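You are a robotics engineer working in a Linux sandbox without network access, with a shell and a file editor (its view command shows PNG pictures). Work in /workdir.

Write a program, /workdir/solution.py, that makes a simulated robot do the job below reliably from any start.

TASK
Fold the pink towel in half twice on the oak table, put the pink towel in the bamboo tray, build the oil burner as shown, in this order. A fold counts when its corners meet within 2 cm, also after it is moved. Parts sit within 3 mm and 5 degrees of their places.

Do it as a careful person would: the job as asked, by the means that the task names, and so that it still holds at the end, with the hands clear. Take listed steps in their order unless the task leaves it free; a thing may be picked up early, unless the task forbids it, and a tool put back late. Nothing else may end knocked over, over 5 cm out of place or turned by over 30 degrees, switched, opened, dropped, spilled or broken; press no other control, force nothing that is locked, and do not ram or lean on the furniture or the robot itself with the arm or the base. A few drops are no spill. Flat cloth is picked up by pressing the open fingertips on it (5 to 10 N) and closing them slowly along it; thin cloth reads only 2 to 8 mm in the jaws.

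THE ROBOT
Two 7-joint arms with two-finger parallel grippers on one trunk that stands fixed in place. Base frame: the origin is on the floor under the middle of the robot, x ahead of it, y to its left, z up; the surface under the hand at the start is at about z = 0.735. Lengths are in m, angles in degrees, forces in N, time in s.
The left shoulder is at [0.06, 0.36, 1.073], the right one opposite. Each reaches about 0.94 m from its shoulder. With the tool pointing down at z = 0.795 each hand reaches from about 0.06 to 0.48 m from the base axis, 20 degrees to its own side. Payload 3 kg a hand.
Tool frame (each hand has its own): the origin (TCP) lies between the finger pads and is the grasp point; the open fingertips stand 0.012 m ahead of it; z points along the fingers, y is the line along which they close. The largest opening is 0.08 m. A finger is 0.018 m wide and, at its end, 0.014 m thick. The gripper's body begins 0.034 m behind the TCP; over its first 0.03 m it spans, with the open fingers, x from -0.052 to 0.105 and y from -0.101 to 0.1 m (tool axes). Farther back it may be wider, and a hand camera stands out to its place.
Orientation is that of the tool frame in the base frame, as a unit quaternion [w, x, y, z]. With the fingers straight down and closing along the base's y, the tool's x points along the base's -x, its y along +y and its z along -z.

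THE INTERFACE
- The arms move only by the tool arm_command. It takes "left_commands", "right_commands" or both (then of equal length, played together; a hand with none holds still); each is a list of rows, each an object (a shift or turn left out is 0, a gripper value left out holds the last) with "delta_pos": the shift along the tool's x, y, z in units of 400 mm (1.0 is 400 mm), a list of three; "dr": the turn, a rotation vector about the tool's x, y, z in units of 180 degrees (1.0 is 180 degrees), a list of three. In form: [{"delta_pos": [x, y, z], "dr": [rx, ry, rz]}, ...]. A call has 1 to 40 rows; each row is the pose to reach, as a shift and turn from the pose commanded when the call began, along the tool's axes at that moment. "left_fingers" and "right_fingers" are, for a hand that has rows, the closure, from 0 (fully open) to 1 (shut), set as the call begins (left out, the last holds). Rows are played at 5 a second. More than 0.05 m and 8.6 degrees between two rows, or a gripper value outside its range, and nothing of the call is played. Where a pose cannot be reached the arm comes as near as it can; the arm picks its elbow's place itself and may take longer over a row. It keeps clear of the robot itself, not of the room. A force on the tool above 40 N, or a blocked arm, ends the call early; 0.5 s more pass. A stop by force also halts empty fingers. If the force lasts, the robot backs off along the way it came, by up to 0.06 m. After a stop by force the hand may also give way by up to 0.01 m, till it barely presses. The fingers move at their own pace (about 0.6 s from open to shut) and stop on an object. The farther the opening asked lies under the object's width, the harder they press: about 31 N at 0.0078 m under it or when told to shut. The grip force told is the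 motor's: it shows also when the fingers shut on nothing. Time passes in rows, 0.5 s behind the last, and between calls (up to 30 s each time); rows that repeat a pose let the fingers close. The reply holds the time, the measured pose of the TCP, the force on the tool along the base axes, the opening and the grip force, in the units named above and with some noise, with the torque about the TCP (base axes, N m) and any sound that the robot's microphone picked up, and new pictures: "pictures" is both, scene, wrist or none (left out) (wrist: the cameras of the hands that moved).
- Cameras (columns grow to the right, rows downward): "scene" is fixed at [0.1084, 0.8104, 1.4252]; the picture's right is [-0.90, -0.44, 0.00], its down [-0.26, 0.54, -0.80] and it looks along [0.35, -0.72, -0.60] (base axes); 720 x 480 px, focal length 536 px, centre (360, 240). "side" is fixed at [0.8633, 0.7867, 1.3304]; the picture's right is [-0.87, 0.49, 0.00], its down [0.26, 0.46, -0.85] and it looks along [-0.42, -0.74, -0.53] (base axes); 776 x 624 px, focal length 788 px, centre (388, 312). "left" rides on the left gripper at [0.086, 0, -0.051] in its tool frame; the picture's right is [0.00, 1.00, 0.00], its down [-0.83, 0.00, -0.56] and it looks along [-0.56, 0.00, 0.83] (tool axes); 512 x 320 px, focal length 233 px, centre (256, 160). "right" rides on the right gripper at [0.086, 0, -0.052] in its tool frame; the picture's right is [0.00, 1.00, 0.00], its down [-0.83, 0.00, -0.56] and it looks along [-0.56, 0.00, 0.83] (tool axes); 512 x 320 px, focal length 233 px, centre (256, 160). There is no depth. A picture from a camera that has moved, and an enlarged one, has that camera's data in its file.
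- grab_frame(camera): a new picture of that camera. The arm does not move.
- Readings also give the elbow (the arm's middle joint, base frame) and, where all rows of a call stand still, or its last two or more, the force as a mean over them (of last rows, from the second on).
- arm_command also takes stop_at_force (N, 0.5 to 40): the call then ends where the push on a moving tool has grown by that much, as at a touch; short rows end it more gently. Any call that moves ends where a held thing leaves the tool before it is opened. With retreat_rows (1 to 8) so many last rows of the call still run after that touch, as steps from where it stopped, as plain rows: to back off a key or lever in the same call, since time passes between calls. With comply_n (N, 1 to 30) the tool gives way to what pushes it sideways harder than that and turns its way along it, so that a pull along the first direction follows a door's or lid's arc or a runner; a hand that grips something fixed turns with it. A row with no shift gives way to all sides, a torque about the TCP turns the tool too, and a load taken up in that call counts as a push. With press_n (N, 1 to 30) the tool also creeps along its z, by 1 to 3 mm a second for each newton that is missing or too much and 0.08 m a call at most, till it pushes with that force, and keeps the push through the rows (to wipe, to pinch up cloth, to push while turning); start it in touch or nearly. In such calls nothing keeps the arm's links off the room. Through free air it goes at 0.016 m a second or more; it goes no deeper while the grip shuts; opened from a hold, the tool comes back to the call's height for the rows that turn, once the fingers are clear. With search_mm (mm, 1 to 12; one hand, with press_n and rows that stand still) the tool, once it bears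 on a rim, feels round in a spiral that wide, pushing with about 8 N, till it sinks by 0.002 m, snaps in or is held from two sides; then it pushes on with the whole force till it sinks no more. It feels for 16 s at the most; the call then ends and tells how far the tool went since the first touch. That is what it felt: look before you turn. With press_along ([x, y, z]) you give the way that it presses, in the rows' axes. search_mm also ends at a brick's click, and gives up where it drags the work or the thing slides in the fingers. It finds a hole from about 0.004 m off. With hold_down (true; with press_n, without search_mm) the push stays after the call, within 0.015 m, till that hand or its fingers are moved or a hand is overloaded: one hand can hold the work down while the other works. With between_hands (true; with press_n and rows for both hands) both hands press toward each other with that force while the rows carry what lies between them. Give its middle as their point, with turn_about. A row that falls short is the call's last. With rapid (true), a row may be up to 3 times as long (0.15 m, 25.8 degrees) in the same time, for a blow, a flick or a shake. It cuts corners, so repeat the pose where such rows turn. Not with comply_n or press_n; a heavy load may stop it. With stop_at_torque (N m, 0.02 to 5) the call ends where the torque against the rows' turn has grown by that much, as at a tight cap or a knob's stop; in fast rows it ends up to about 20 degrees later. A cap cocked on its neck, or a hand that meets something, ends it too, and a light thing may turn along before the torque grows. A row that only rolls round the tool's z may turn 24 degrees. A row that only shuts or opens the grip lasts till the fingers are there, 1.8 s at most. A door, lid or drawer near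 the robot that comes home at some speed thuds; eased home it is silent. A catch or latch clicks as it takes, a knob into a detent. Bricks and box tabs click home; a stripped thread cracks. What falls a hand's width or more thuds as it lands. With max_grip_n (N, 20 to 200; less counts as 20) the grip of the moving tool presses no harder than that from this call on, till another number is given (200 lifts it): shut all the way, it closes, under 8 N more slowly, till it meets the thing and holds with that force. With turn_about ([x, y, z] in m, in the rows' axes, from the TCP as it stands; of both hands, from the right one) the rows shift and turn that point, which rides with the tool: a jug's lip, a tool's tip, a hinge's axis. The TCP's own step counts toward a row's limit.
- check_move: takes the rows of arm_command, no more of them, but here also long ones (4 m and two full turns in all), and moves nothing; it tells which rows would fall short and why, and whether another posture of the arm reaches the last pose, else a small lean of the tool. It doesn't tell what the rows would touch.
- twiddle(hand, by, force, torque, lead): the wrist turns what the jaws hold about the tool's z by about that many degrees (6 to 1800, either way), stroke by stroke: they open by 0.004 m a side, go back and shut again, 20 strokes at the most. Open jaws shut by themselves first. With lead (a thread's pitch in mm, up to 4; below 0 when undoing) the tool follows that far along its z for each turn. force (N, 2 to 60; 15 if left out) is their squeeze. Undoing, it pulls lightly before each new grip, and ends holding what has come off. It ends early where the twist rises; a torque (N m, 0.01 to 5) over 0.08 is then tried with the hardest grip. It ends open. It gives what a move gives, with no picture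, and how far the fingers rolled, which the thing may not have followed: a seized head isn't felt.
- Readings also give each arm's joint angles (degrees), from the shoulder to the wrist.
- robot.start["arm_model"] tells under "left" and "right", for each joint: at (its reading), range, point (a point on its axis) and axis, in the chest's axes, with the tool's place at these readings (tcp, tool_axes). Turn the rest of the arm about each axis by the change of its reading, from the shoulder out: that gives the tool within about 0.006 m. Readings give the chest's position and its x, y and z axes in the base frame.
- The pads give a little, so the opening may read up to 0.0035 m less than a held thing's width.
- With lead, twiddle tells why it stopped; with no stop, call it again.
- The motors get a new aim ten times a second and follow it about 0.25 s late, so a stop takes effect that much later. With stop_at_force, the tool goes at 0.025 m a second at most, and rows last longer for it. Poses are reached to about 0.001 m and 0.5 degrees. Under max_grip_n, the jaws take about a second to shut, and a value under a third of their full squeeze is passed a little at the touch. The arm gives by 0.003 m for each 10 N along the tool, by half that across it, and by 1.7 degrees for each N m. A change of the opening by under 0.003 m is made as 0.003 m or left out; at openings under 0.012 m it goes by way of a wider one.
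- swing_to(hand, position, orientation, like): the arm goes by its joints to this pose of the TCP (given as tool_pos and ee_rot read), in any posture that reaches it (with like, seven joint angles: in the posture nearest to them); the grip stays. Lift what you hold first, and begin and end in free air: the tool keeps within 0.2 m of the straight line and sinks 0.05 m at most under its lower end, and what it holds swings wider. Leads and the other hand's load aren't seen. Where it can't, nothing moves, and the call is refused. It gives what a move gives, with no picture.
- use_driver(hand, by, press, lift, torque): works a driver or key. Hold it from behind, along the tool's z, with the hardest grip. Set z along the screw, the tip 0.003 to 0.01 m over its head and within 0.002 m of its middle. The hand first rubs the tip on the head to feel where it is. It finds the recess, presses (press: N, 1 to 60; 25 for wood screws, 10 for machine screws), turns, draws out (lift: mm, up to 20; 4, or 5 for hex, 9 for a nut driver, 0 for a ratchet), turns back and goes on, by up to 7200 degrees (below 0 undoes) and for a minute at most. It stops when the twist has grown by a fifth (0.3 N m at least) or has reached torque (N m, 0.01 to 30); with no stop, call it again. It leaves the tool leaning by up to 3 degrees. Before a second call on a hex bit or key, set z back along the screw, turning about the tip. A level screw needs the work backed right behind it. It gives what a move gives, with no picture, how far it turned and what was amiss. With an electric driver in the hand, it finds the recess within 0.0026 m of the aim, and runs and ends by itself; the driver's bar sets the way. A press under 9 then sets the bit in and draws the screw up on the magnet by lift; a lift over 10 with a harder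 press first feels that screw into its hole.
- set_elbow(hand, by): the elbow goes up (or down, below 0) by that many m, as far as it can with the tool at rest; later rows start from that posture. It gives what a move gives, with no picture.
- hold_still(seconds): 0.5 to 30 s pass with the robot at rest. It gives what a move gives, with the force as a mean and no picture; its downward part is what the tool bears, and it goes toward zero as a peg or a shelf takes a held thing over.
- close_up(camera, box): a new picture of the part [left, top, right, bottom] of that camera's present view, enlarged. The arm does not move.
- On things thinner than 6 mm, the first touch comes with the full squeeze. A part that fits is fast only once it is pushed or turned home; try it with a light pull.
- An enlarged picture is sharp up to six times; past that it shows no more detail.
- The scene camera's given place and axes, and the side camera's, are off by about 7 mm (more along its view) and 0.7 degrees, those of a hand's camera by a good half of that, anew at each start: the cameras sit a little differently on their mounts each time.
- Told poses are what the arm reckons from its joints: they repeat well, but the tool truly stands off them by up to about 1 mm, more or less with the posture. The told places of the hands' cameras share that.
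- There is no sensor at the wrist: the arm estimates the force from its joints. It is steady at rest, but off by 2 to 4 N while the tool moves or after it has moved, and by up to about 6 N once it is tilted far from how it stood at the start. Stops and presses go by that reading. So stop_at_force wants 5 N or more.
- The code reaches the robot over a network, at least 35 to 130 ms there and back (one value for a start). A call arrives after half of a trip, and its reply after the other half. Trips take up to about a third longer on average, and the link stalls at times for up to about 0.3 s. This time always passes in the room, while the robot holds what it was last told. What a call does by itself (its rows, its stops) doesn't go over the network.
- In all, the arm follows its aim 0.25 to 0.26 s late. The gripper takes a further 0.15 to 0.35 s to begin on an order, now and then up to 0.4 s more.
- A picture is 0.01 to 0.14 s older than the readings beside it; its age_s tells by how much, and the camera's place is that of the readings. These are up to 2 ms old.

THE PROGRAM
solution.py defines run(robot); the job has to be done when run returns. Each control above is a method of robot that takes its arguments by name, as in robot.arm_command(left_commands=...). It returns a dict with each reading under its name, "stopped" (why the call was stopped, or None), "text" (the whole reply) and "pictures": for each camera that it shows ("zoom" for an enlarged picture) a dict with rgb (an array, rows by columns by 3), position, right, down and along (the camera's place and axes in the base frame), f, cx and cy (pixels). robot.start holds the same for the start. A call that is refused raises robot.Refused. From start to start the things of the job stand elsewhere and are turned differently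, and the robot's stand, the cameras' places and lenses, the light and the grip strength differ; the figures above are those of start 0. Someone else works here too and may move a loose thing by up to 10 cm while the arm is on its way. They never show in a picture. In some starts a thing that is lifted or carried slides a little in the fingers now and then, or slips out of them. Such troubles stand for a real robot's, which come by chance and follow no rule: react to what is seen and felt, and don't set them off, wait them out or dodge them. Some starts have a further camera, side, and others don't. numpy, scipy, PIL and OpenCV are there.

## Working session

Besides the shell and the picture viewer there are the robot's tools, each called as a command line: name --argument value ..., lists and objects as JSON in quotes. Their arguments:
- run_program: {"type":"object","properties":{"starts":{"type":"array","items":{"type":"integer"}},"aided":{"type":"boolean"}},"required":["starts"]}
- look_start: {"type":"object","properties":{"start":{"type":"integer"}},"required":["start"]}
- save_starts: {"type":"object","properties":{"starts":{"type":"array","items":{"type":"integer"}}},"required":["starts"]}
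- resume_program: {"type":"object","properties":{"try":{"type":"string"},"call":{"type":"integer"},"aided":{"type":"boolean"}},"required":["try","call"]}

Start 0 reads:
t: 0.0
left_tool_pos: [0.6367, 0.2302, 1.0843]
left_ee_rot: [0.0, 0.0, 1.0, 0.0]
left_contact_force: [0.0, 0.0, 0.0]
left_moment: [0.0, 0.0, 0.0]
left_finger_gap: 0.0801
left_grip_force: 0.1
left_joint angles: [7.1, 6.9, 5.9, 107.8, -0.8, 65.3, 13.3]
left_elbow: [0.1779, 0.3371, 1.377]
right_tool_pos: [0.6357, -0.2371, 1.0648]
right_ee_rot: [0.0, 0.0, 1.0, 0.0]
right_contact_force: [0.0, 0.0, 0.0]
right_moment: [0.0, 0.0, 0.0]
right_finger_gap: 0.0801
right_grip_force: 0.1
right_joint angles: [7.4, 7.3, 4.8, 110.2, -0.7, 62.6, 12.5]
right_elbow: [0.1801, -0.3372, 1.3761]
chest position: [-0.0001, 0.0001, 1.073]
chest axes: [[1.0, 0.0004, 0.0], [-0.0004, 1.0, 0.0], [0.0, 0.0, 1.0]]
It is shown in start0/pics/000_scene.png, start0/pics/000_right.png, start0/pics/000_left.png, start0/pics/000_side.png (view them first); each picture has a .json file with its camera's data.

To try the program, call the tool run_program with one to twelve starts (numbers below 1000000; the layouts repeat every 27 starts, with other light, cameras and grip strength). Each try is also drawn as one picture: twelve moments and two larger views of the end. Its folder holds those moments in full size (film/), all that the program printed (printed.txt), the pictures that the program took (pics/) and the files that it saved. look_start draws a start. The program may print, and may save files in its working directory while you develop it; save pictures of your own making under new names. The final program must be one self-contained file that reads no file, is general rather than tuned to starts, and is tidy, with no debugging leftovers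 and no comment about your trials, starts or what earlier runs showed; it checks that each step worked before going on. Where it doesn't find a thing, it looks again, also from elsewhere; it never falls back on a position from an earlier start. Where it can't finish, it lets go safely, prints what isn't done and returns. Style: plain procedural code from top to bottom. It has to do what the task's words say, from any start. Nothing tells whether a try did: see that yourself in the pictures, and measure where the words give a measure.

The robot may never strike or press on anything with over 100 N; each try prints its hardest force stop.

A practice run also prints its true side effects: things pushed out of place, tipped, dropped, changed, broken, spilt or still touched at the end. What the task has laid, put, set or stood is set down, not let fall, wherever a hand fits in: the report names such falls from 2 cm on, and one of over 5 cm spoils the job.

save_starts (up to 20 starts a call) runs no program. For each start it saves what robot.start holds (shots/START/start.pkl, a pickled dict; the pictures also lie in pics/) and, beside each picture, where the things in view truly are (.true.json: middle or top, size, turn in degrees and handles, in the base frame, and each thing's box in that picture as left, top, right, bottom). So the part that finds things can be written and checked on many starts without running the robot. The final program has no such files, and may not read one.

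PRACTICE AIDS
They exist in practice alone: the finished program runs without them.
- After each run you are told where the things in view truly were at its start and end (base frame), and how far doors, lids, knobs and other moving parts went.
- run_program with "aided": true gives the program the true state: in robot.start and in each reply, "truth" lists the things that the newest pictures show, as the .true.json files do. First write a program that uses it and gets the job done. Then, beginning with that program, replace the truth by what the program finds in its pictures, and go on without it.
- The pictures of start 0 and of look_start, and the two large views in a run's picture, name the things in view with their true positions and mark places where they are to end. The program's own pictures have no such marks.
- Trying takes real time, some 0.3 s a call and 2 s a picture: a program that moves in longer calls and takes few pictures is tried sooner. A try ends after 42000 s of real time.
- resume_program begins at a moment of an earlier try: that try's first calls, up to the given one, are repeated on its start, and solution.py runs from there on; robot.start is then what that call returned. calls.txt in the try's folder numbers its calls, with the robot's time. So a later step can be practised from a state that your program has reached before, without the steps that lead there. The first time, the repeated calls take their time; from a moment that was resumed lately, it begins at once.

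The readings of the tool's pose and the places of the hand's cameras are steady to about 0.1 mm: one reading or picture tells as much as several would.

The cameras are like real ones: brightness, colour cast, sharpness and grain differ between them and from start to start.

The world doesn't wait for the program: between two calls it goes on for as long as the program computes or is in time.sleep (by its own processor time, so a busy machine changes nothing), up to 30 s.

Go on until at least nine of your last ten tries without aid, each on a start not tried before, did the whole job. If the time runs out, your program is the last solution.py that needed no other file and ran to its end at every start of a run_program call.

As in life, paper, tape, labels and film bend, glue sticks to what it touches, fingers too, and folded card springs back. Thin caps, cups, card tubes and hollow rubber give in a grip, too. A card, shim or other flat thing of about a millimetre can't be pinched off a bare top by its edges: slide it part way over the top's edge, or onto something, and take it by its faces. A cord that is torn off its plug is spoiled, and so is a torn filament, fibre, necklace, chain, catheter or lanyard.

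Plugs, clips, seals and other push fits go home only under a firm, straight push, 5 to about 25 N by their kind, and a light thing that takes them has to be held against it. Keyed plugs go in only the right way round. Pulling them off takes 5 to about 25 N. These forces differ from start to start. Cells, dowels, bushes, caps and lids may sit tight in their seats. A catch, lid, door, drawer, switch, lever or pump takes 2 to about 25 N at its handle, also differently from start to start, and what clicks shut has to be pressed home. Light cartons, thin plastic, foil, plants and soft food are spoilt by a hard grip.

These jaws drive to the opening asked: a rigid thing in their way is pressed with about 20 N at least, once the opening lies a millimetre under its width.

```bash
cd /workdir; ls -laR . | head -60; cat start0/pics/*.json; nproc; free -g; python3 -V; pip list 2>/dev/null
```

```text
.:
total 16
drwxr-xr-x  4 agent agent 4096 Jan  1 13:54 .
drwxr-xr-x 22 root  root  4096 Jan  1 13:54 ..
drwxr-xr-x  2 agent agent 4096 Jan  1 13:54 pics
drwxr-xr-x  3 agent agent 4096 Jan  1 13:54 start0

./pics:
total 8
drwxr-xr-x 2 agent agent 4096 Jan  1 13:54 .
drwxr-xr-x 4 agent agent 4096 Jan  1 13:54 ..

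./start0:
total 12
drwxr-xr-x 3 agent agent 4096 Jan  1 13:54 .
drwxr-xr-x 4 agent agent 4096 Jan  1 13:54 ..
drwxr-xr-x 2 agent agent 4096 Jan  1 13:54 pics

./start0/pics:
total 1704
drwxr-xr-x 2 agent agent   4096 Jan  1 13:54 .
drwxr-xr-x 3 agent agent   4096 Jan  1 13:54 ..
-rw-r--r-- 1 agent agent    192 Jan  1  1970 000_left.json
-rw-r--r-- 1 agent agent 231352 Jan  1  1970 000_left.png
-rw-r--r-- 1 agent agent    195 Jan  1  1970 000_right.json
-rw-r--r-- 1 agent agent 209077 Jan  1  1970 000_right.png
-rw-r--r-- 1 agent agent    198 Jan  1  1970 000_scene.json
-rw-r--r-- 1 agent agent 518682 Jan  1  1970 000_scene.png
-rw-r--r-- 1 agent agent    196 Jan  1  1970 000_side.json
-rw-r--r-- 1 agent agent 750903 Jan  1  1970 000_side.png
{"position": [0.5502, 0.2308, 1.1343], "right": [0.0005, 1.0, -0.0008], "down": [0.8271, 0.0, 0.5621], "along": [0.5621, -0.001, -0.8271], "f": 233.4, "cx": 256.0, "cy": 160.0, "age_s": 0.034}{"position": [0.5495, -0.2378, 1.1169], "right": [0.0008, 1.0, -0.0011], "down": [0.8274, -0.0, 0.5616], "along": [0.5616, -0.0014, -0.8274], "f": 233.4, "cx": 256.0, "cy": 160.0, "age_s": 0.027}{"position": [0.1084, 0.8104, 1.4252], "right": [-0.8978, -0.4404, 0.0], "down": [-0.2644, 0.5391, -0.7997], "along": [0.3522, -0.718, -0.6004], "f": 536.0, "cx": 360.0, "cy": 240.0, "age_s": 0.024}{"position": [0.8633, 0.7867, 1.3304], "right": [-0.8723, 0.4889, 0.0], "down": [0.2567, 0.458, -0.8511], "along": [-0.4161, -0.7424, -0.525], "f": 787.9, "cx": 388.0, "cy": 312.0, "age_s": 0.025}2
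               total        used        free      shared  buff/cache   available
Mem:               3           0           3           0           0           3
Swap:              0           0           0
Python 3.13.15
```

View /workdir/start0/pics/000_scene.png

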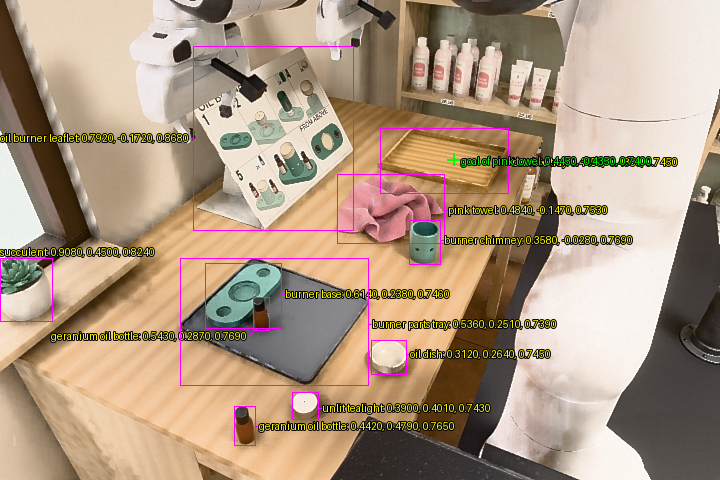

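View /workdir/start0/pics/000_side.png

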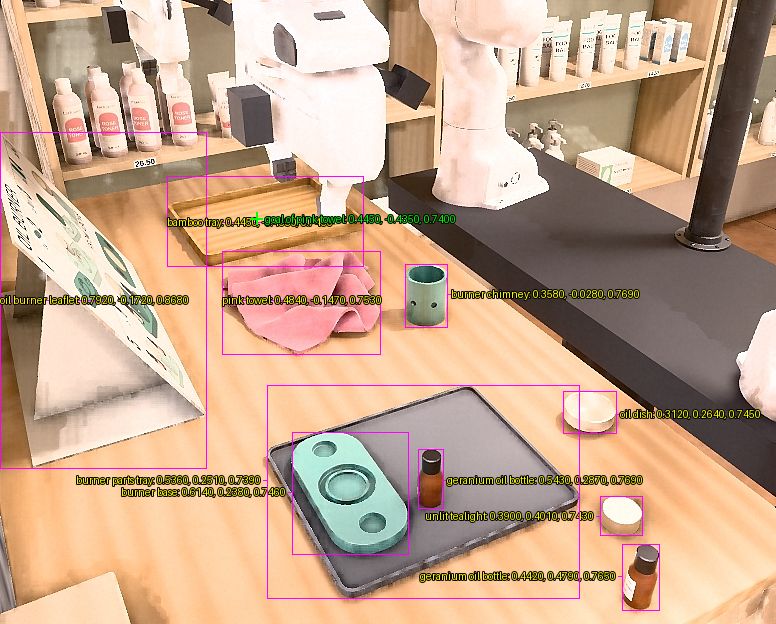

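View /workdir/start0/pics/000_left.png

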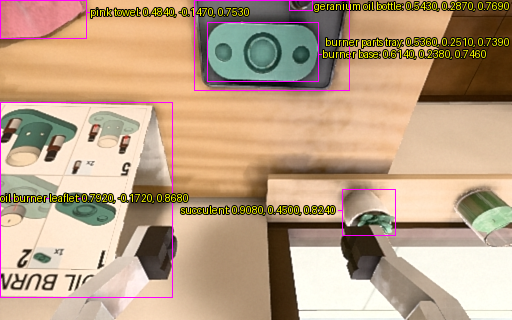

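View /workdir/start0/pics/000_right.png

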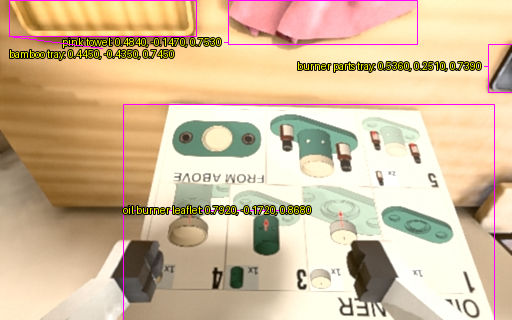

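save_starts --starts '[0,1,2,3,4,5,6,7,8,9,10,11,12,13,14,15,16,17,18,19]'

```text
shots/0: start.pkl, pics/000_scene.true.json, pics/000_right.true.json, pics/000_left.true.json, pics/000_side.true.json
shots/1: start.pkl, pics/000_scene.true.json, pics/000_right.true.json, pics/000_left.true.json, pics/000_side.true.json
shots/2: start.pkl, pics/000_scene.true.json, pics/000_right.true.json, pics/000_left.true.json, pics/000_side.true.json
shots/3: start.pkl, pics/000_scene.true.json, pics/000_right.true.json, pics/000_left.true.json, pics/000_side.true.json
shots/4: start.pkl, pics/000_scene.true.json, pics/000_right.true.json, pics/000_left.true.json, pics/000_side.true.json
shots/5: start.pkl, pics/000_scene.true.json, pics/000_right.true.json, pics/000_left.true.json, pics/000_side.true.json
shots/6: start.pkl, pics/000_scene.true.json, pics/000_right.true.json, pics/000_left.true.json, pics/000_side.true.json
shots/7: start.pkl, pics/000_scene.true.json, pics/000_right.true.json, pics/000_left.true.json, pics/000_side.true.json
shots/8: start.pkl, pics/000_scene.true.json, pics/000_right.true.json, pics/000_left.true.json, pics/000_side.true.json
shots/9: start.pkl, pics/000_scene.true.json, pics/000_right.true.json, pics/000_left.true.json, pics/000_side.true.json
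shots/10: start.pkl, pics/000_scene.true.json, pics/000_right.true.json, pics/000_left.true.json, pics/000_side.true.json
shots/11: start.pkl, pics/000_scene.true.json, pics/000_right.true.json, pics/000_left.true.json, pics/000_side.true.json
shots/12: start.pkl, pics/000_scene.true.json, pics/000_right.true.json, pics/000_left.true.json, pics/000_side.true.json
shots/13: start.pkl, pics/000_scene.true.json, pics/000_right.true.json, pics/000_left.true.json, pics/000_side.true.json
shots/14: start.pkl, pics/000_scene.true.json, pics/000_right.true.json, pics/000_left.true.json, pics/000_side.true.json
shots/15: start.pkl, pics/000_scene.true.json, pics/000_right.true.json, pics/000_left.true.json, pics/000_side.true.json
shots/16: start.pkl, pics/000_scene.true.json, pics/000_right.true.json, pics/000_left.true.json, pics/000_side.true.json
shots/17: start.pkl, pics/000_scene.true.json, pics/000_right.true.json, pics/000_left.true.json, pics/000_side.true.json
shots/18: start.pkl, pics/000_scene.true.json, pics/000_right.true.json, pics/000_left.true.json, pics/000_side.true.json
shots/19: start.pkl, pics/000_scene.true.json, pics/000_right.true.json, pics/000_left.true.json, pics/000_side.true.json
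```

save_starts --starts '[20,21,22,23,24,25,26,27,28,29,30,31,32,33,34,35,36,37,38,39]'

```text
shots/20: start.pkl, pics/000_scene.true.json, pics/000_right.true.json, pics/000_left.true.json, pics/000_side.true.json
shots/21: start.pkl, pics/000_scene.true.json, pics/000_right.true.json, pics/000_left.true.json, pics/000_side.true.json
shots/22: start.pkl, pics/000_scene.true.json, pics/000_right.true.json, pics/000_left.true.json, pics/000_side.true.json
shots/23: start.pkl, pics/000_scene.true.json, pics/000_right.true.json, pics/000_left.true.json, pics/000_side.true.json
shots/24: start.pkl, pics/000_scene.true.json, pics/000_right.true.json, pics/000_left.true.json, pics/000_side.true.json
shots/25: start.pkl, pics/000_scene.true.json, pics/000_right.true.json, pics/000_left.true.json, pics/000_side.true.json
shots/26: start.pkl, pics/000_scene.true.json, pics/000_right.true.json, pics/000_left.true.json, pics/000_side.true.json
shots/27: start.pkl, pics/000_scene.true.json, pics/000_right.true.json, pics/000_left.true.json, pics/000_side.true.json
shots/28: start.pkl, pics/000_scene.true.json, pics/000_right.true.json, pics/000_left.true.json, pics/000_side.true.json
shots/29: start.pkl, pics/000_scene.true.json, pics/000_right.true.json, pics/000_left.true.json, pics/000_side.true.json
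shots/30: start.pkl, pics/000_scene.true.json, pics/000_right.true.json, pics/000_left.true.json, pics/000_side.true.json
shots/31: start.pkl, pics/000_scene.true.json, pics/000_right.true.json, pics/000_left.true.json, pics/000_side.true.json
shots/32: start.pkl, pics/000_scene.true.json, pics/000_right.true.json, pics/000_left.true.json, pics/000_side.true.json
shots/33: start.pkl, pics/000_scene.true.json, pics/000_right.true.json, pics/000_left.true.json, pics/000_side.true.json
shots/34: start.pkl, pics/000_scene.true.json, pics/000_right.true.json, pics/000_left.true.json, pics/000_side.true.json
shots/35: start.pkl, pics/000_scene.true.json, pics/000_right.true.json, pics/000_left.true.json, pics/000_side.true.json
shots/36: start.pkl, pics/000_scene.true.json, pics/000_right.true.json, pics/000_left.true.json, pics/000_side.true.json
shots/37: start.pkl, pics/000_scene.true.json, pics/000_right.true.json, pics/000_left.true.json, pics/000_side.true.json
shots/38: start.pkl, pics/000_scene.true.json, pics/000_right.true.json, pics/000_left.true.json, pics/000_side.true.json
shots/39: start.pkl, pics/000_scene.true.json, pics/000_right.true.json, pics/000_left.true.json, pics/000_side.true.json
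```

```bash
cd /workdir; cat shots/0/pics/000_scene.true.json; echo; python3 -c "
import pickle
d=pickle.load(open('shots/0/start.pkl','rb'))
for k,v in d.items():
    if k=='pictures':
        for c,p in v.items(): print(c,{a:(b.shape if hasattr(b,'shape') else b) for a,b in p.items()})
    else: print(k,repr(v))
"
```

```text
{"time_s": 0.0, "things": [{"name": "pink towel", "centre": [0.484, -0.147, 0.753], "corners": [[0.367, -0.191, 0.738], [0.563, -0.272, 0.746], [0.556, -0.022, 0.741], [0.454, -0.023, 0.743]], "top_z": 0.799, "own_corners": [[0.47, -0.075, 0.738], [0.367, -0.191, 0.738], [0.59, -0.236, 0.739], [0.556, -0.022, 0.741]], "lies_open": 0.35, "box": [337, 174, 444, 243]}, {"name": "oak table", "top": [0.585, -0.09, 0.735], "size": [1.2, 0.68], "yaw": -90.0}, {"name": "bamboo tray", "top": [0.445, -0.435, 0.74], "size": [0.214, 0.268], "yaw": -90.0}, {"name": "burner base", "centre": [0.614, 0.238, 0.746], "size": [0.17, 0.08, 0.014], "yaw": -92.0, "tilt": 0, "foot_top_z": [0.739, 0.753], "box": [205, 263, 281, 328]}, {"name": "unlit tealight", "centre": [0.39, 0.401, 0.743], "size": [0.038, 0.038, 0.016], "yaw": -6.0, "tilt": 0, "foot_top_z": [0.735, 0.751], "box": [292, 392, 318, 419]}, {"name": "burner chimney", "centre": [0.358, -0.028, 0.769], "size": [0.058, 0.058, 0.068], "yaw": 52.0, "tilt": 0, "foot_top_z": [0.735, 0.803], "box": [409, 220, 440, 264]}, {"name": "oil dish", "centre": [0.312, 0.264, 0.745], "size": [0.058, 0.058, 0.021], "yaw": 124.0, "tilt": 0, "foot_top_z": [0.735, 0.756], "box": [371, 340, 406, 374]}, {"name": "geranium oil bottle", "centre": [0.543, 0.287, 0.769], "size": [0.025, 0.025, 0.061], "yaw": 17.0, "tilt": 0, "foot_top_z": [0.739, 0.8], "box": [253, 297, 269, 330]}, {"name": "geranium oil bottle", "centre": [0.442,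 0.479, 0.765], "size": [0.025, 0.025, 0.061], "yaw": 49.0, "tilt": 0, "foot_top_z": [0.735, 0.796], "box": [234, 406, 255, 445]}, {"name": "oil burner leaflet", "centre": [0.792, -0.172, 0.868], "size": [0.42, 0.193, 0.265], "yaw": -92.0, "tilt": 0, "foot_top_z": [0.735, 1.0], "box": [193, 46, 353, 230]}, {"name": "burner parts tray", "centre": [0.536, 0.251, 0.739], "size": [0.22, 0.27, 0.009], "yaw": -92.0, "tilt": 0, "foot_top_z": [0.735, 0.744], "box": [180, 258, 368, 385]}, {"name": "bamboo tray", "centre": [0.445, -0.435, 0.745], "size": [0.23, 0.284, 0.02], "yaw": -90.0, "tilt": 0, "foot_top_z": [0.735, 0.755], "box": [380, 128, 508, 193]}, {"name": "succulent", "centre": [0.908, 0.45, 0.824], "size": [0.084, 0.084, 0.105], "yaw": -90.0, "tilt": 0, "foot_top_z": [0.772, 0.877], "box": [0, 258, 52, 321]}]}
stopped None
text 't: 0.0\nleft_tool_pos: [0.6367, 0.2302, 1.0843]\nleft_ee_rot: [0.0, 0.0, 1.0, 0.0]\nleft_contact_force: [0.0, 0.0, 0.0]\nleft_moment: [0.0, 0.0, 0.0]\nleft_finger_gap: 0.0801\nleft_grip_force: 0.1\nleft_joint angles: [7.1, 6.9, 5.9, 107.8, -0.8, 65.3, 13.3]\nleft_elbow: [0.1779, 0.3371, 1.377]\nright_tool_pos: [0.6357, -0.2371, 1.0648]\nright_ee_rot: [0.0, 0.0, 1.0, 0.0]\nright_contact_force: [0.0, 0.0, 0.0]\nright_moment: [0.0, 0.0, 0.0]\nright_finger_gap: 0.0801\nright_grip_force: 0.1\nright_joint angles: [7.4, 7.3, 4.8, 110.2, -0.7, 62.6, 12.5]\nright_elbow: [0.1801, -0.3372, 1.3761]\nchest position: [-0.0001, 0.0001, 1.073]\nchest axes: [[1.0, 0.0004, 0.0], [-0.0004, 1.0, 0.0], [0.0, 0.0, 1.0]]'
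t 0.0
left_tool_pos [0.6367, 0.2302, 1.0843]
left_ee_rot [0.0, 0.0, 1.0, 0.0]
left_contact_force [0.0, 0.0, 0.0]
left_moment [0.0, 0.0, 0.0]
left_finger_gap 0.0801
left_grip_force 0.1
left_joint angles [7.1, 6.9, 5.9, 107.8, -0.8, 65.3, 13.3]
left_elbow [0.1779, 0.3371, 1.377]
right_tool_pos [0.6357, -0.2371, 1.0648]
right_ee_rot [0.0, 0.0, 1.0, 0.0]
right_contact_force [0.0, 0.0, 0.0]
right_moment [0.0, 0.0, 0.0]
right_finger_gap 0.0801
right_grip_force 0.1
right_joint angles [7.4, 7.3, 4.8, 110.2, -0.7, 62.6, 12.5]
right_elbow [0.1801, -0.3372, 1.3761]
chest position [-0.0001, 0.0001, 1.073]
chest axes [[1.0, 0.0004, 0.0], [-0.0004, 1.0, 0.0], [0.0, 0.0, 1.0]]
scene {'position': (3,), 'right': (3,), 'down': (3,), 'along': (3,), 'f': 536.0, 'cx': 360.0, 'cy': 240.0, 'age_s': 0.024, 'rgb': (480, 720, 3)}
right {'position': (3,), 'right': (3,), 'down': (3,), 'along': (3,), 'f': 233.4, 'cx': 256.0, 'cy': 160.0, 'age_s': 0.027, 'rgb': (320, 512, 3)}
left {'position': (3,), 'right': (3,), 'down': (3,), 'along': (3,), 'f': 233.4, 'cx': 256.0, 'cy': 160.0, 'age_s': 0.034, 'rgb': (320, 512, 3)}
side {'position': (3,), 'right': (3,), 'down': (3,), 'along': (3,), 'f': 787.9, 'cx': 388.0, 'cy': 312.0, 'age_s': 0.025, 'rgb': (624, 776, 3)}
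arm_model {'left': {'at': [7.08, 6.95, 5.9, 107.79, -0.78, 65.3, 13.28], 'range': [[-164.0, 164.0], [-99.0, 99.0], [-164.0, 164.0], [6.0, 174.0], [-164.0, 164.0], [-33.0, 179.0], [-209.0, 119.0]], 'point': [[0.06, 0.36, 0.0], [0.06, 0.36, 0.0], [0.0979, 0.3553, 0.3137], [0.1777, 0.3368, 0.3038], [0.5511, 0.25, 0.2182], [0.5511, 0.25, 0.2182], [0.6367, 0.2298, 0.1112]], 'axis': [[0.0, 0.0, -1.0], [0.1232, 0.9924, 0.0], [-0.12, 0.0149, -0.9927], [0.2239, 0.9745, -0.0124], [-0.8842, 0.2085, 0.4179], [0.2294, 0.9733, -0.0001], [0.0001, 0.0, 1.0]], 'slides': [False, False, False, False, False, False, False], 'tcp': [0.6367, 0.2298, 0.0112], 'tool_axes': [[-1.0, -0.0004, 0.0001], [-0.0004, 1.0, 0.0], [-0.0001, 0.0, -1.0]]}, 'right': {'at': [7.45, 7.33, 4.78, 110.18, -0.7, 62.56, 12.5], 'range': [[-164.0, 164.0], [-99.0, 99.0], [-164.0, 164.0], [6.0, 174.0], [-164.0, 164.0], [-33.0, 179.0], [-209.0, 119.0]], 'point': [[0.06, -0.36, 0.0], [0.06, -0.36, 0.0], [0.1, -0.3548, 0.3134], [0.18, -0.3374, 0.3029], [0.5499, -0.2563, 0.1988], [0.5499, -0.2563, 0.1988], [0.6357, -0.2373, 0.0918]], 'axis': [[0.0, 0.0, 1.0], [-0.1296, 0.9916, 0.0], [0.1266, 0.0165, 0.9918], [-0.2112, 0.9774, 0.0106], [0.866, 0.1921, -0.4616], [-0.2167, 0.9762, -0.0002], [-0.0008, -0.0004, -1.0]], 'slides': [False, False, False, False, False, False, False], 'tcp': [0.6356, -0.2373, -0.0082], 'tool_axes': [[-1.0, -0.0002, 0.0008], [-0.0002, 1.0, -0.0004], [-0.0008, -0.0004, -1.0]]}}
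```

```bash
cd /workdir; mkdir -p tmp dev; cat > dev/mont.py <<'E'
import sys,cv2,numpy as np
def mont(files,out,cols=3,w=None,labels=None):
    ims=[cv2.imread(f) if isinstance(f,str) else f for f in files]
    w=w or ims[0].shape[1]
    h=int(ims[0].shape[0]*w/ims[0].shape[1])
    o=[]
    for i,im in enumerate(ims):
        s=min(w/im.shape[1],h/im.shape[0])
        r=cv2.resize(im,(int(im.shape[1]*s+.001),int(im.shape[0]*s+.001)),interpolation=cv2.INTER_AREA if s<1 else cv2.INTER_CUBIC)
        c=np.zeros((h,w,3),np.uint8); c[:r.shape[0],:r.shape[1]]=r[:h,:w]
        lab=labels[i] if labels else (files[i][-28:] if isinstance(files[i],str) else str(i))
        cv2.putText(c,str(lab),(3,14),0,.45,(0,0,0),3);cv2.putText(c,str(lab),(3,14),0,.45,(0,255,255),1)
        o.append(c)
    while len(o)%cols:o.append(np.zeros_like(o[0]))
    cv2.imwrite(out,np.vstack([np.hstack(o[i:i+cols]) for i in range(0,len(o),cols)]))
if __name__=='__main__':
    mont(sys.argv[4:],sys.argv[1],int(sys.argv[2]),int(sys.argv[3]) or None)
E
python3 dev/mont.py tmp/a.png 3 640 $(for i in 1 2 3 4 5 6 7 8 9; do echo shots/$i/pics/000_scene.png; done)
python3 - <<'E'
import json,pickle,glob
for s in range(40):
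    th={}
    d=pickle.load(open(f'shots/{s}/start.pkl','rb'))
    T=json.load(open(f'shots/{s}/pics/000_scene.true.json'))['things']
    print(s,list(d['pictures']),[round(x,2) for x in d['pictures']['scene']['position']],d['left_tool_pos'])
    o=''
    for t in T:
        n=t['name']
        if n=='pink towel': o+=f" TOW{t['centre'][:2]} {t['lies_open']} "
        elif 'top' in t: o+=f" {n[:3]}{t['top']}{t['size']}{t['yaw']}"
    print('   ',o)
E
```

```text
0 ['scene', 'right', 'left', 'side'] [np.float64(0.11), np.float64(0.81), np.float64(1.43)] [0.6367, 0.2302, 1.0843]
     TOW[0.484, -0.147] 0.35  oak[0.585, -0.09, 0.735][1.2, 0.68]-90.0 bam[0.445, -0.435, 0.74][0.214, 0.268]-90.0
1 ['scene', 'right', 'left', 'side'] [np.float64(0.69), np.float64(1.13), np.float64(1.53)] [0.4606, 0.3272, 1.0349]
     TOW[0.536, 0.004] 0.34  oak[0.585, 0.01, 0.735][1.2, 0.68]-90.0 bam[0.445, -0.335, 0.74][0.214, 0.268]-90.0
2 ['scene', 'right', 'left', 'side'] [np.float64(0.38), np.float64(0.7), np.float64(1.54)] [0.6165, 0.2573, 1.0667]
     TOW[0.55, -0.074] 0.34  oak[0.685, -0.09, 0.735][1.2, 0.68]-90.0 bam[0.545, -0.435, 0.74][0.214, 0.268]-90.0
3 ['scene', 'right', 'left', 'side'] [np.float64(0.98), np.float64(0.91), np.float64(1.88)] [0.5996, 0.3301, 1.069]
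     TOW[0.664, -0.053] 0.34  oak[0.785, -0.04, 0.735][1.2, 0.68]-90.0 bam[0.645, -0.385, 0.74][0.214, 0.268]-90.0
4 ['scene', 'right', 'left', 'side'] [np.float64(0.3), np.float64(0.71), np.float64(1.41)] [0.521, 0.1969, 1.0691]
     TOW[0.657, -0.123] 0.33  oak[0.785, -0.09, 0.735][1.2, 0.68]-90.0 bam[0.645, -0.435, 0.74][0.214, 0.268]-90.0
5 ['scene', 'right', 'left', 'side'] [np.float64(0.22), np.float64(-0.79), np.float64(1.55)] [0.6429, 0.2407, 0.9972]
     TOW[0.576, -0.082] 0.32  oak[0.685, -0.09, 0.735][1.2, 0.68]-90.0 bam[0.545, -0.435, 0.74][0.214, 0.268]-90.0
6 ['scene', 'right', 'left', 'side'] [np.float64(0.14), np.float64(-0.71), np.float64(1.56)] [0.5582, 0.3195, 0.9759]
     TOW[0.595, -0.125] 0.33  oak[0.685, -0.09, 0.735][1.2, 0.68]-90.0 bam[0.545, -0.435, 0.74][0.214, 0.268]-90.0
7 ['scene', 'right', 'left', 'side'] [np.float64(-0.09), np.float64(0.0), np.float64(1.5)] [0.4342, 0.3849, 1.0345]
     TOW[0.561, -0.03] 0.34  oak[0.585, 0.01, 0.735][1.2, 0.68]-90.0 bam[0.445, -0.335, 0.74][0.214, 0.268]-90.0
8 ['scene', 'right', 'left', 'side'] [np.float64(0.75), np.float64(0.72), np.float64(1.39)] [0.4333, 0.328, 1.0369]
     TOW[0.531, -0.011] 0.33  oak[0.635, -0.04, 0.735][1.2, 0.68]-90.0 bam[0.495, -0.385, 0.74][0.214, 0.268]-90.0
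9 ['scene', 'right', 'left', 'side'] [np.float64(0.28), np.float64(0.53), np.float64(1.69)] [0.5897, 0.2053, 1.0463]
     TOW[0.551, -0.072] 0.32  oak[0.635, -0.09, 0.735][1.2, 0.68]-90.0 bam[0.495, -0.435, 0.74][0.214, 0.268]-90.0
10 ['scene', 'right', 'left', 'side'] [np.float64(0.13), np.float64(1.55), np.float64(1.78)] [0.504, 0.3537, 1.004]
     TOW[0.553, -0.009] 0.34  oak[0.685, 0.01, 0.735][1.2, 0.68]-90.0 bam[0.545, -0.335, 0.74][0.214, 0.268]-90.0
11 ['scene', 'right', 'left', 'side'] [np.float64(0.16), np.float64(-0.79), np.float64(1.57)] [0.4892, 0.2667, 1.0448]
     TOW[0.479, -0.098] 0.33  oak[0.635, -0.09, 0.735][1.2, 0.68]-90.0 bam[0.495, -0.435, 0.74][0.214, 0.268]-90.0
12 ['scene', 'right', 'left', 'side'] [np.float64(0.89), np.float64(-0.55), np.float64(1.67)] [0.6105, 0.2607, 1.0374]
     TOW[0.645, -0.095] 0.35  oak[0.735, -0.04, 0.735][1.2, 0.68]-90.0 bam[0.595, -0.385, 0.74][0.214, 0.268]-90.0
13 ['scene', 'right', 'left', 'side'] [np.float64(0.82), np.float64(0.72), np.float64(1.54)] [0.5846, 0.2945, 1.0232]
     TOW[0.66, -0.145] 0.35  oak[0.785, -0.09, 0.735][1.2, 0.68]-90.0 bam[0.645, -0.435, 0.74][0.214, 0.268]-90.0
14 ['scene', 'right', 'left', 'side'] [np.float64(0.15), np.float64(0.91), np.float64(1.39)] [0.4307, 0.3602, 1.0539]
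     TOW[0.593, 0.058] 0.32  oak[0.635, 0.06, 0.735][1.2, 0.68]-90.0 bam[0.495, -0.285, 0.74][0.214, 0.268]-90.0
15 ['scene', 'right', 'left', 'side'] [np.float64(0.29), np.float64(0.87), np.float64(1.41)] [0.4746, 0.2639, 1.0379]
     TOW[0.628, -0.097] 0.34  oak[0.735, -0.04, 0.735][1.2, 0.68]-90.0 bam[0.595, -0.385, 0.74][0.214, 0.268]-90.0
16 ['scene', 'right', 'left', 'side'] [np.float64(0.16), np.float64(0.73), np.float64(1.45)] [0.6217, 0.2717, 1.0641]
     TOW[0.591, -0.156] 0.33  oak[0.685, -0.09, 0.735][1.2, 0.68]-90.0 bam[0.545, -0.435, 0.74][0.214, 0.268]-90.0
17 ['scene', 'right', 'left', 'side'] [np.float64(0.28), np.float64(1.09), np.float64(1.69)] [0.5046, 0.2009, 1.0173]
     TOW[0.54, -0.087] 0.34  oak[0.685, -0.09, 0.735][1.2, 0.68]-90.0 bam[0.545, -0.435, 0.74][0.214, 0.268]-90.0
18 ['scene', 'right', 'left', 'side'] [np.float64(0.88), np.float64(0.51), np.float64(1.66)] [0.4659, 0.4005, 0.9853]
     TOW[0.491, -0.026] 0.34  oak[0.585, -0.04, 0.735][1.2, 0.68]-90.0 bam[0.445, -0.385, 0.74][0.214, 0.268]-90.0
19 ['scene', 'right', 'left', 'side'] [np.float64(0.09), np.float64(0.73), np.float64(1.39)] [0.515, 0.3529, 1.0485]
     TOW[0.52, -0.092] 0.34  oak[0.635, -0.04, 0.735][1.2, 0.68]-90.0 bam[0.495, -0.385, 0.74][0.214, 0.268]-90.0
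20 ['scene', 'right', 'left', 'side'] [np.float64(-0.08), np.float64(-0.01), np.float64(1.5)] [0.4835, 0.304, 1.0383]
     TOW[0.635, -0.101] 0.35  oak[0.685, -0.09, 0.735][1.2, 0.68]-90.0 bam[0.545, -0.435, 0.74][0.214, 0.268]-90.0
21 ['scene', 'right', 'left', 'side'] [np.float64(0.3), np.float64(0.73), np.float64(1.56)] [0.5924, 0.2807, 0.9919]
     TOW[0.523, -0.049] 0.34  oak[0.635, -0.09, 0.735][1.2, 0.68]-90.0 bam[0.495, -0.435, 0.74][0.214, 0.268]-90.0
22 ['scene', 'right', 'left', 'side'] [np.float64(0.9), np.float64(-0.66), np.float64(1.65)] [0.5563, 0.2148, 0.9955]
     TOW[0.675, -0.144] 0.34  oak[0.785, -0.09, 0.735][1.2, 0.68]-90.0 bam[0.645, -0.435, 0.74][0.214, 0.268]-90.0
23 ['scene', 'right', 'left', 'side'] [np.float64(0.98), np.float64(1.05), np.float64(1.56)] [0.4954, 0.2531, 0.9997]
     TOW[0.637, -0.158] 0.34  oak[0.685, -0.09, 0.735][1.2, 0.68]-90.0 bam[0.545, -0.435, 0.74][0.214, 0.268]-90.0
24 ['scene', 'right', 'left', 'side'] [np.float64(-0.09), np.float64(-0.01), np.float64(1.5)] [0.5265, 0.2352, 0.9948]
     TOW[0.572, -0.109] 0.32  oak[0.585, -0.09, 0.735][1.2, 0.68]-90.0 bam[0.445, -0.435, 0.74][0.214, 0.268]-90.0
25 ['scene', 'right', 'left', 'side'] [np.float64(0.09), np.float64(-0.67), np.float64(1.51)] [0.4353, 0.306, 1.0369]
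     TOW[0.54, -0.001] 0.31  bam[0.445, -0.335, 0.74][0.214, 0.268]-90.0
26 ['scene', 'right', 'left', 'side'] [np.float64(0.97), np.float64(0.9), np.float64(1.86)] [0.5307, 0.3384, 1.0509]
     TOW[0.666, -0.043] 0.33  oak[0.735, -0.04, 0.735][1.2, 0.68]-90.0 bam[0.595, -0.385, 0.74][0.214, 0.268]-90.0
27 ['scene', 'right', 'left', 'side'] [np.float64(0.21), np.float64(-0.79), np.float64(1.55)] [0.5934, 0.3269, 1.0601]
     TOW[0.484, -0.147] 0.35  oak[0.585, -0.09, 0.735][1.2, 0.68]-90.0 bam[0.445, -0.435, 0.74][0.214, 0.268]-90.0
28 ['scene', 'right', 'left', 'side'] [np.float64(0.08), np.float64(0.76), np.float64(1.41)] [0.4503, 0.38, 0.9917]
     TOW[0.536, 0.004] 0.34  oak[0.585, 0.01, 0.735][1.2, 0.68]-90.0 bam[0.445, -0.335, 0.74][0.214, 0.268]-90.0
29 ['scene', 'right', 'left', 'side'] [np.float64(0.8), np.float64(0.74), np.float64(1.41)] [0.4612, 0.2527, 1.008]
     TOW[0.55, -0.074] 0.34  oak[0.685, -0.09, 0.735][1.2, 0.68]-90.0 bam[0.545, -0.435, 0.74][0.214, 0.268]-90.0
30 ['scene', 'right', 'left', 'side'] [np.float64(0.8), np.float64(-0.71), np.float64(1.59)] [0.5924, 0.3529, 1.037]
     TOW[0.664, -0.053] 0.34  oak[0.785, -0.04, 0.735][1.2, 0.68]-90.0 bam[0.645, -0.385, 0.74][0.214, 0.268]-90.0
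31 ['scene', 'right', 'left', 'side'] [np.float64(0.58), np.float64(0.78), np.float64(1.41)] [0.4435, 0.2621, 1.084]
     TOW[0.657, -0.123] 0.33  oak[0.785, -0.09, 0.735][1.2, 0.68]-90.0 bam[0.645, -0.435, 0.74][0.214, 0.268]-90.0
32 ['scene', 'right', 'left', 'side'] [np.float64(0.94), np.float64(0.44), np.float64(1.7)] [0.5391, 0.2737, 1.05]
     TOW[0.576, -0.082] 0.32  oak[0.685, -0.09, 0.735][1.2, 0.68]-90.0 bam[0.545, -0.435, 0.74][0.214, 0.268]-90.0
33 ['scene', 'right', 'left', 'side'] [np.float64(-0.08), np.float64(-0.01), np.float64(1.5)] [0.5798, 0.3498, 0.9914]
     TOW[0.595, -0.125] 0.33  oak[0.685, -0.09, 0.735][1.2, 0.68]-90.0 bam[0.545, -0.435, 0.74][0.214, 0.268]-90.0
34 ['scene', 'right', 'left', 'side'] [np.float64(-0.09), np.float64(-0.0), np.float64(1.5)] [0.5035, 0.3191, 0.991]
     TOW[0.561, -0.03] 0.34  oak[0.585, 0.01, 0.735][1.2, 0.68]-90.0 bam[0.445, -0.335, 0.74][0.214, 0.268]-90.0
35 ['scene', 'right', 'left', 'side'] [np.float64(-0.03), np.float64(1.02), np.float64(2.15)] [0.5854, 0.2927, 1.0042]
     TOW[0.531, -0.011] 0.33  oak[0.635, -0.04, 0.735][1.2, 0.68]-90.0 bam[0.495, -0.385, 0.74][0.214, 0.268]-90.0
36 ['scene', 'right', 'left', 'side'] [np.float64(0.23), np.float64(-0.79), np.float64(1.53)] [0.5444, 0.2368, 1.0766]
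     TOW[0.551, -0.072] 0.32  oak[0.635, -0.09, 0.735][1.2, 0.68]-90.0 bam[0.495, -0.435, 0.74][0.214, 0.268]-90.0
37 ['scene', 'right', 'left', 'side'] [np.float64(0.04), np.float64(1.16), np.float64(1.59)] [0.3917, 0.3469, 1.0173]
     TOW[0.553, -0.009] 0.34  oak[0.685, 0.01, 0.735][1.2, 0.68]-90.0 bam[0.545, -0.335, 0.74][0.214, 0.268]-90.0
38 ['scene', 'right', 'left', 'side'] [np.float64(0.87), np.float64(0.62), np.float64(1.53)] [0.5078, 0.3097, 1.0535]
     TOW[0.479, -0.098] 0.33  oak[0.635, -0.09, 0.735][1.2, 0.68]-90.0 bam[0.495, -0.435, 0.74][0.214, 0.268]-90.0
39 ['scene', 'right', 'left', 'side'] [np.float64(0.1), np.float64(-0.72), np.float64(1.45)] [0.6166, 0.3036, 1.0152]
     TOW[0.645, -0.095] 0.35  oak[0.735, -0.04, 0.735][1.2, 0.68]-90.0 bam[0.595, -0.385, 0.74][0.214, 0.268]-90.0
```

View /workdir/tmp/a.png

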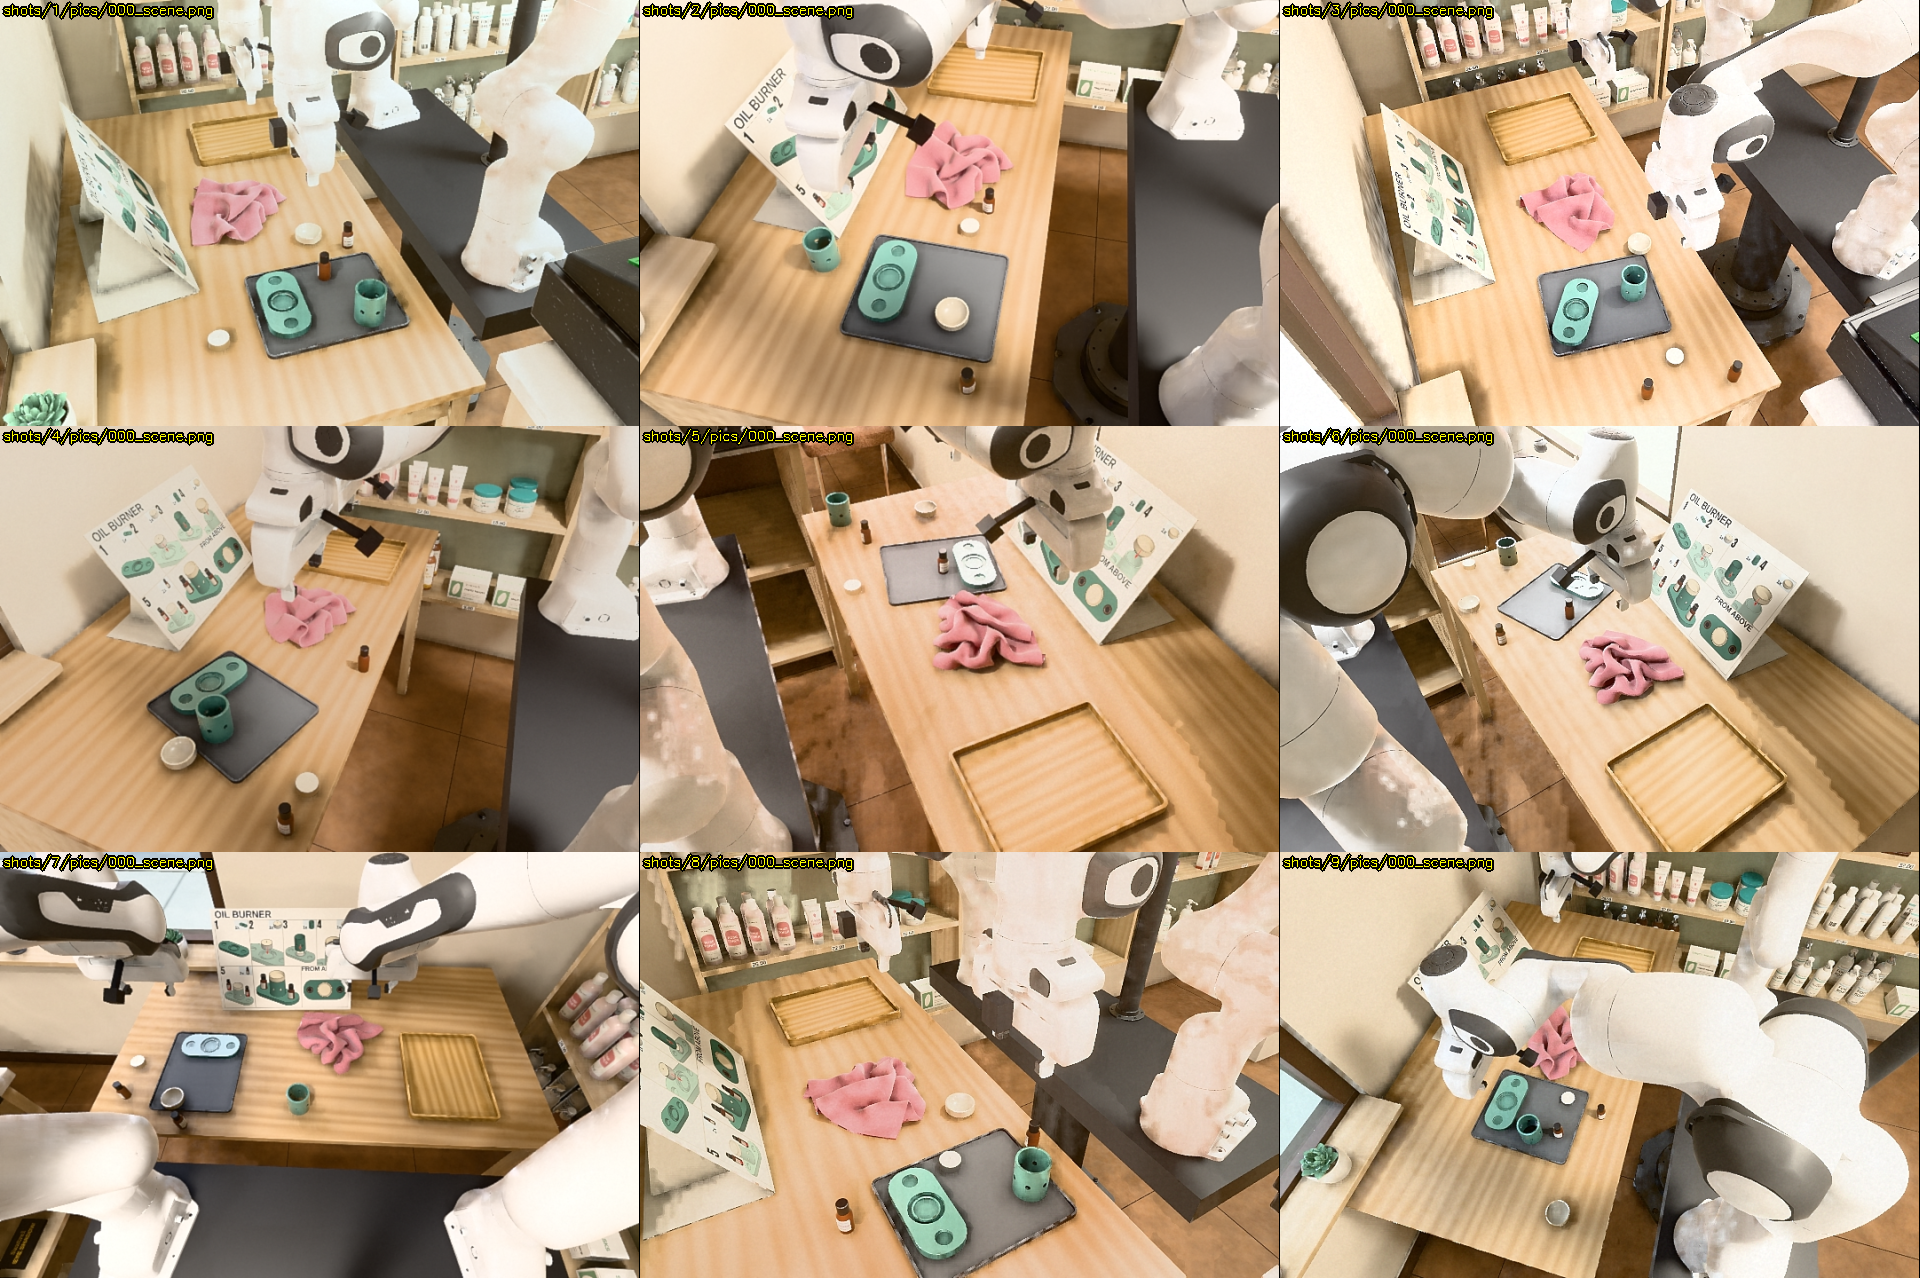

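```bash
cd /workdir; cat > dev/lay.py <<'E'
import json,glob,numpy as np,cv2,sys
sys.path.insert(0,'dev')
from mont import mont
def things(s):
    out=[]
    for f in sorted(glob.glob(f'shots/{s}/pics/*.true.json'))+sorted(glob.glob(f'shots/{s+27}/pics/*.true.json')):
        for t in json.load(open(f))['things']:
            k=(t['name'],tuple(t.get('centre',t.get('top'))), 'top' in t)
            if k not in [o[0] for o in out]: out.append((k,t))
    return [o[1] for o in out]
if __name__=='__main__':
  ims=[]
  for s in range(27):
    im=np.full((400,560,3),255,np.uint8)
    P=lambda x,y:(int(280-y*400),int(400-(x-.15)*400))
    for t in things(s):
        n=t['name']
        if n=='pink towel':
            c=t['own_corners']
            for i in range(4):
                cv2.line(im,P(*c[i][:2]),P(*c[(i+1)%4][:2]),(180,100,255),1); cv2.circle(im,P(*c[i][:2]),3,(0,0,255),-1)
            continue
        c=t.get('centre',t.get('top')); sz=t['size']; a=np.radians(t['yaw'])
        if abs(sz[0]-sz[1])<.002:
            col={'unlit tealight':(0,200,200),'burner chimney':(0,150,0),'oil dish':(200,0,0),'geranium oil bottle':(0,0,120)}.get(n,(0,0,0))
            cv2.circle(im,P(*c[:2]),int(sz[0]*200),col,-1)
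        else:
            R=np.array([[np.cos(a),-np.sin(a)],[np.sin(a),np.cos(a)]])
            pts=[P(*(np.array(c[:2])+R@[u*sz[0]/2,v*sz[1]/2])) for u,v in[(1,1),(1,-1),(-1,-1),(-1,1)]]
            cv2.polylines(im,[np.array(pts)],True,(0,0,0),1)
    ims.append(im)
  mont(ims[:15],'tmp/a.png',4,480,labels=list(range(15)))
  mont(ims[15:],'tmp/b.png',4,480,labels=list(range(15,27)))
  from collections import defaultdict
  S=defaultdict(set)
  for s in range(27):
    for t in things(s):
        if 'size' in t: S[t['name']].add((tuple(t['size']),t.get('tilt'),tuple(t.get('foot_top_z',()))))
  for k,v in S.items(): print(k,v)
E
python3 dev/lay.py; python3 - <<'E'
import cv2
im=cv2.imread('/workdir/shots/7/pics/000_scene.png')
E
```

```text
Traceback (most recent call last):
  File "/workdir/dev/lay.py", line 23, in <module>
    c=t.get('centre',t.get('top')); sz=t['size']; a=np.radians(t['yaw'])
                                       ~^^^^^^^^
KeyError: 'size'
```

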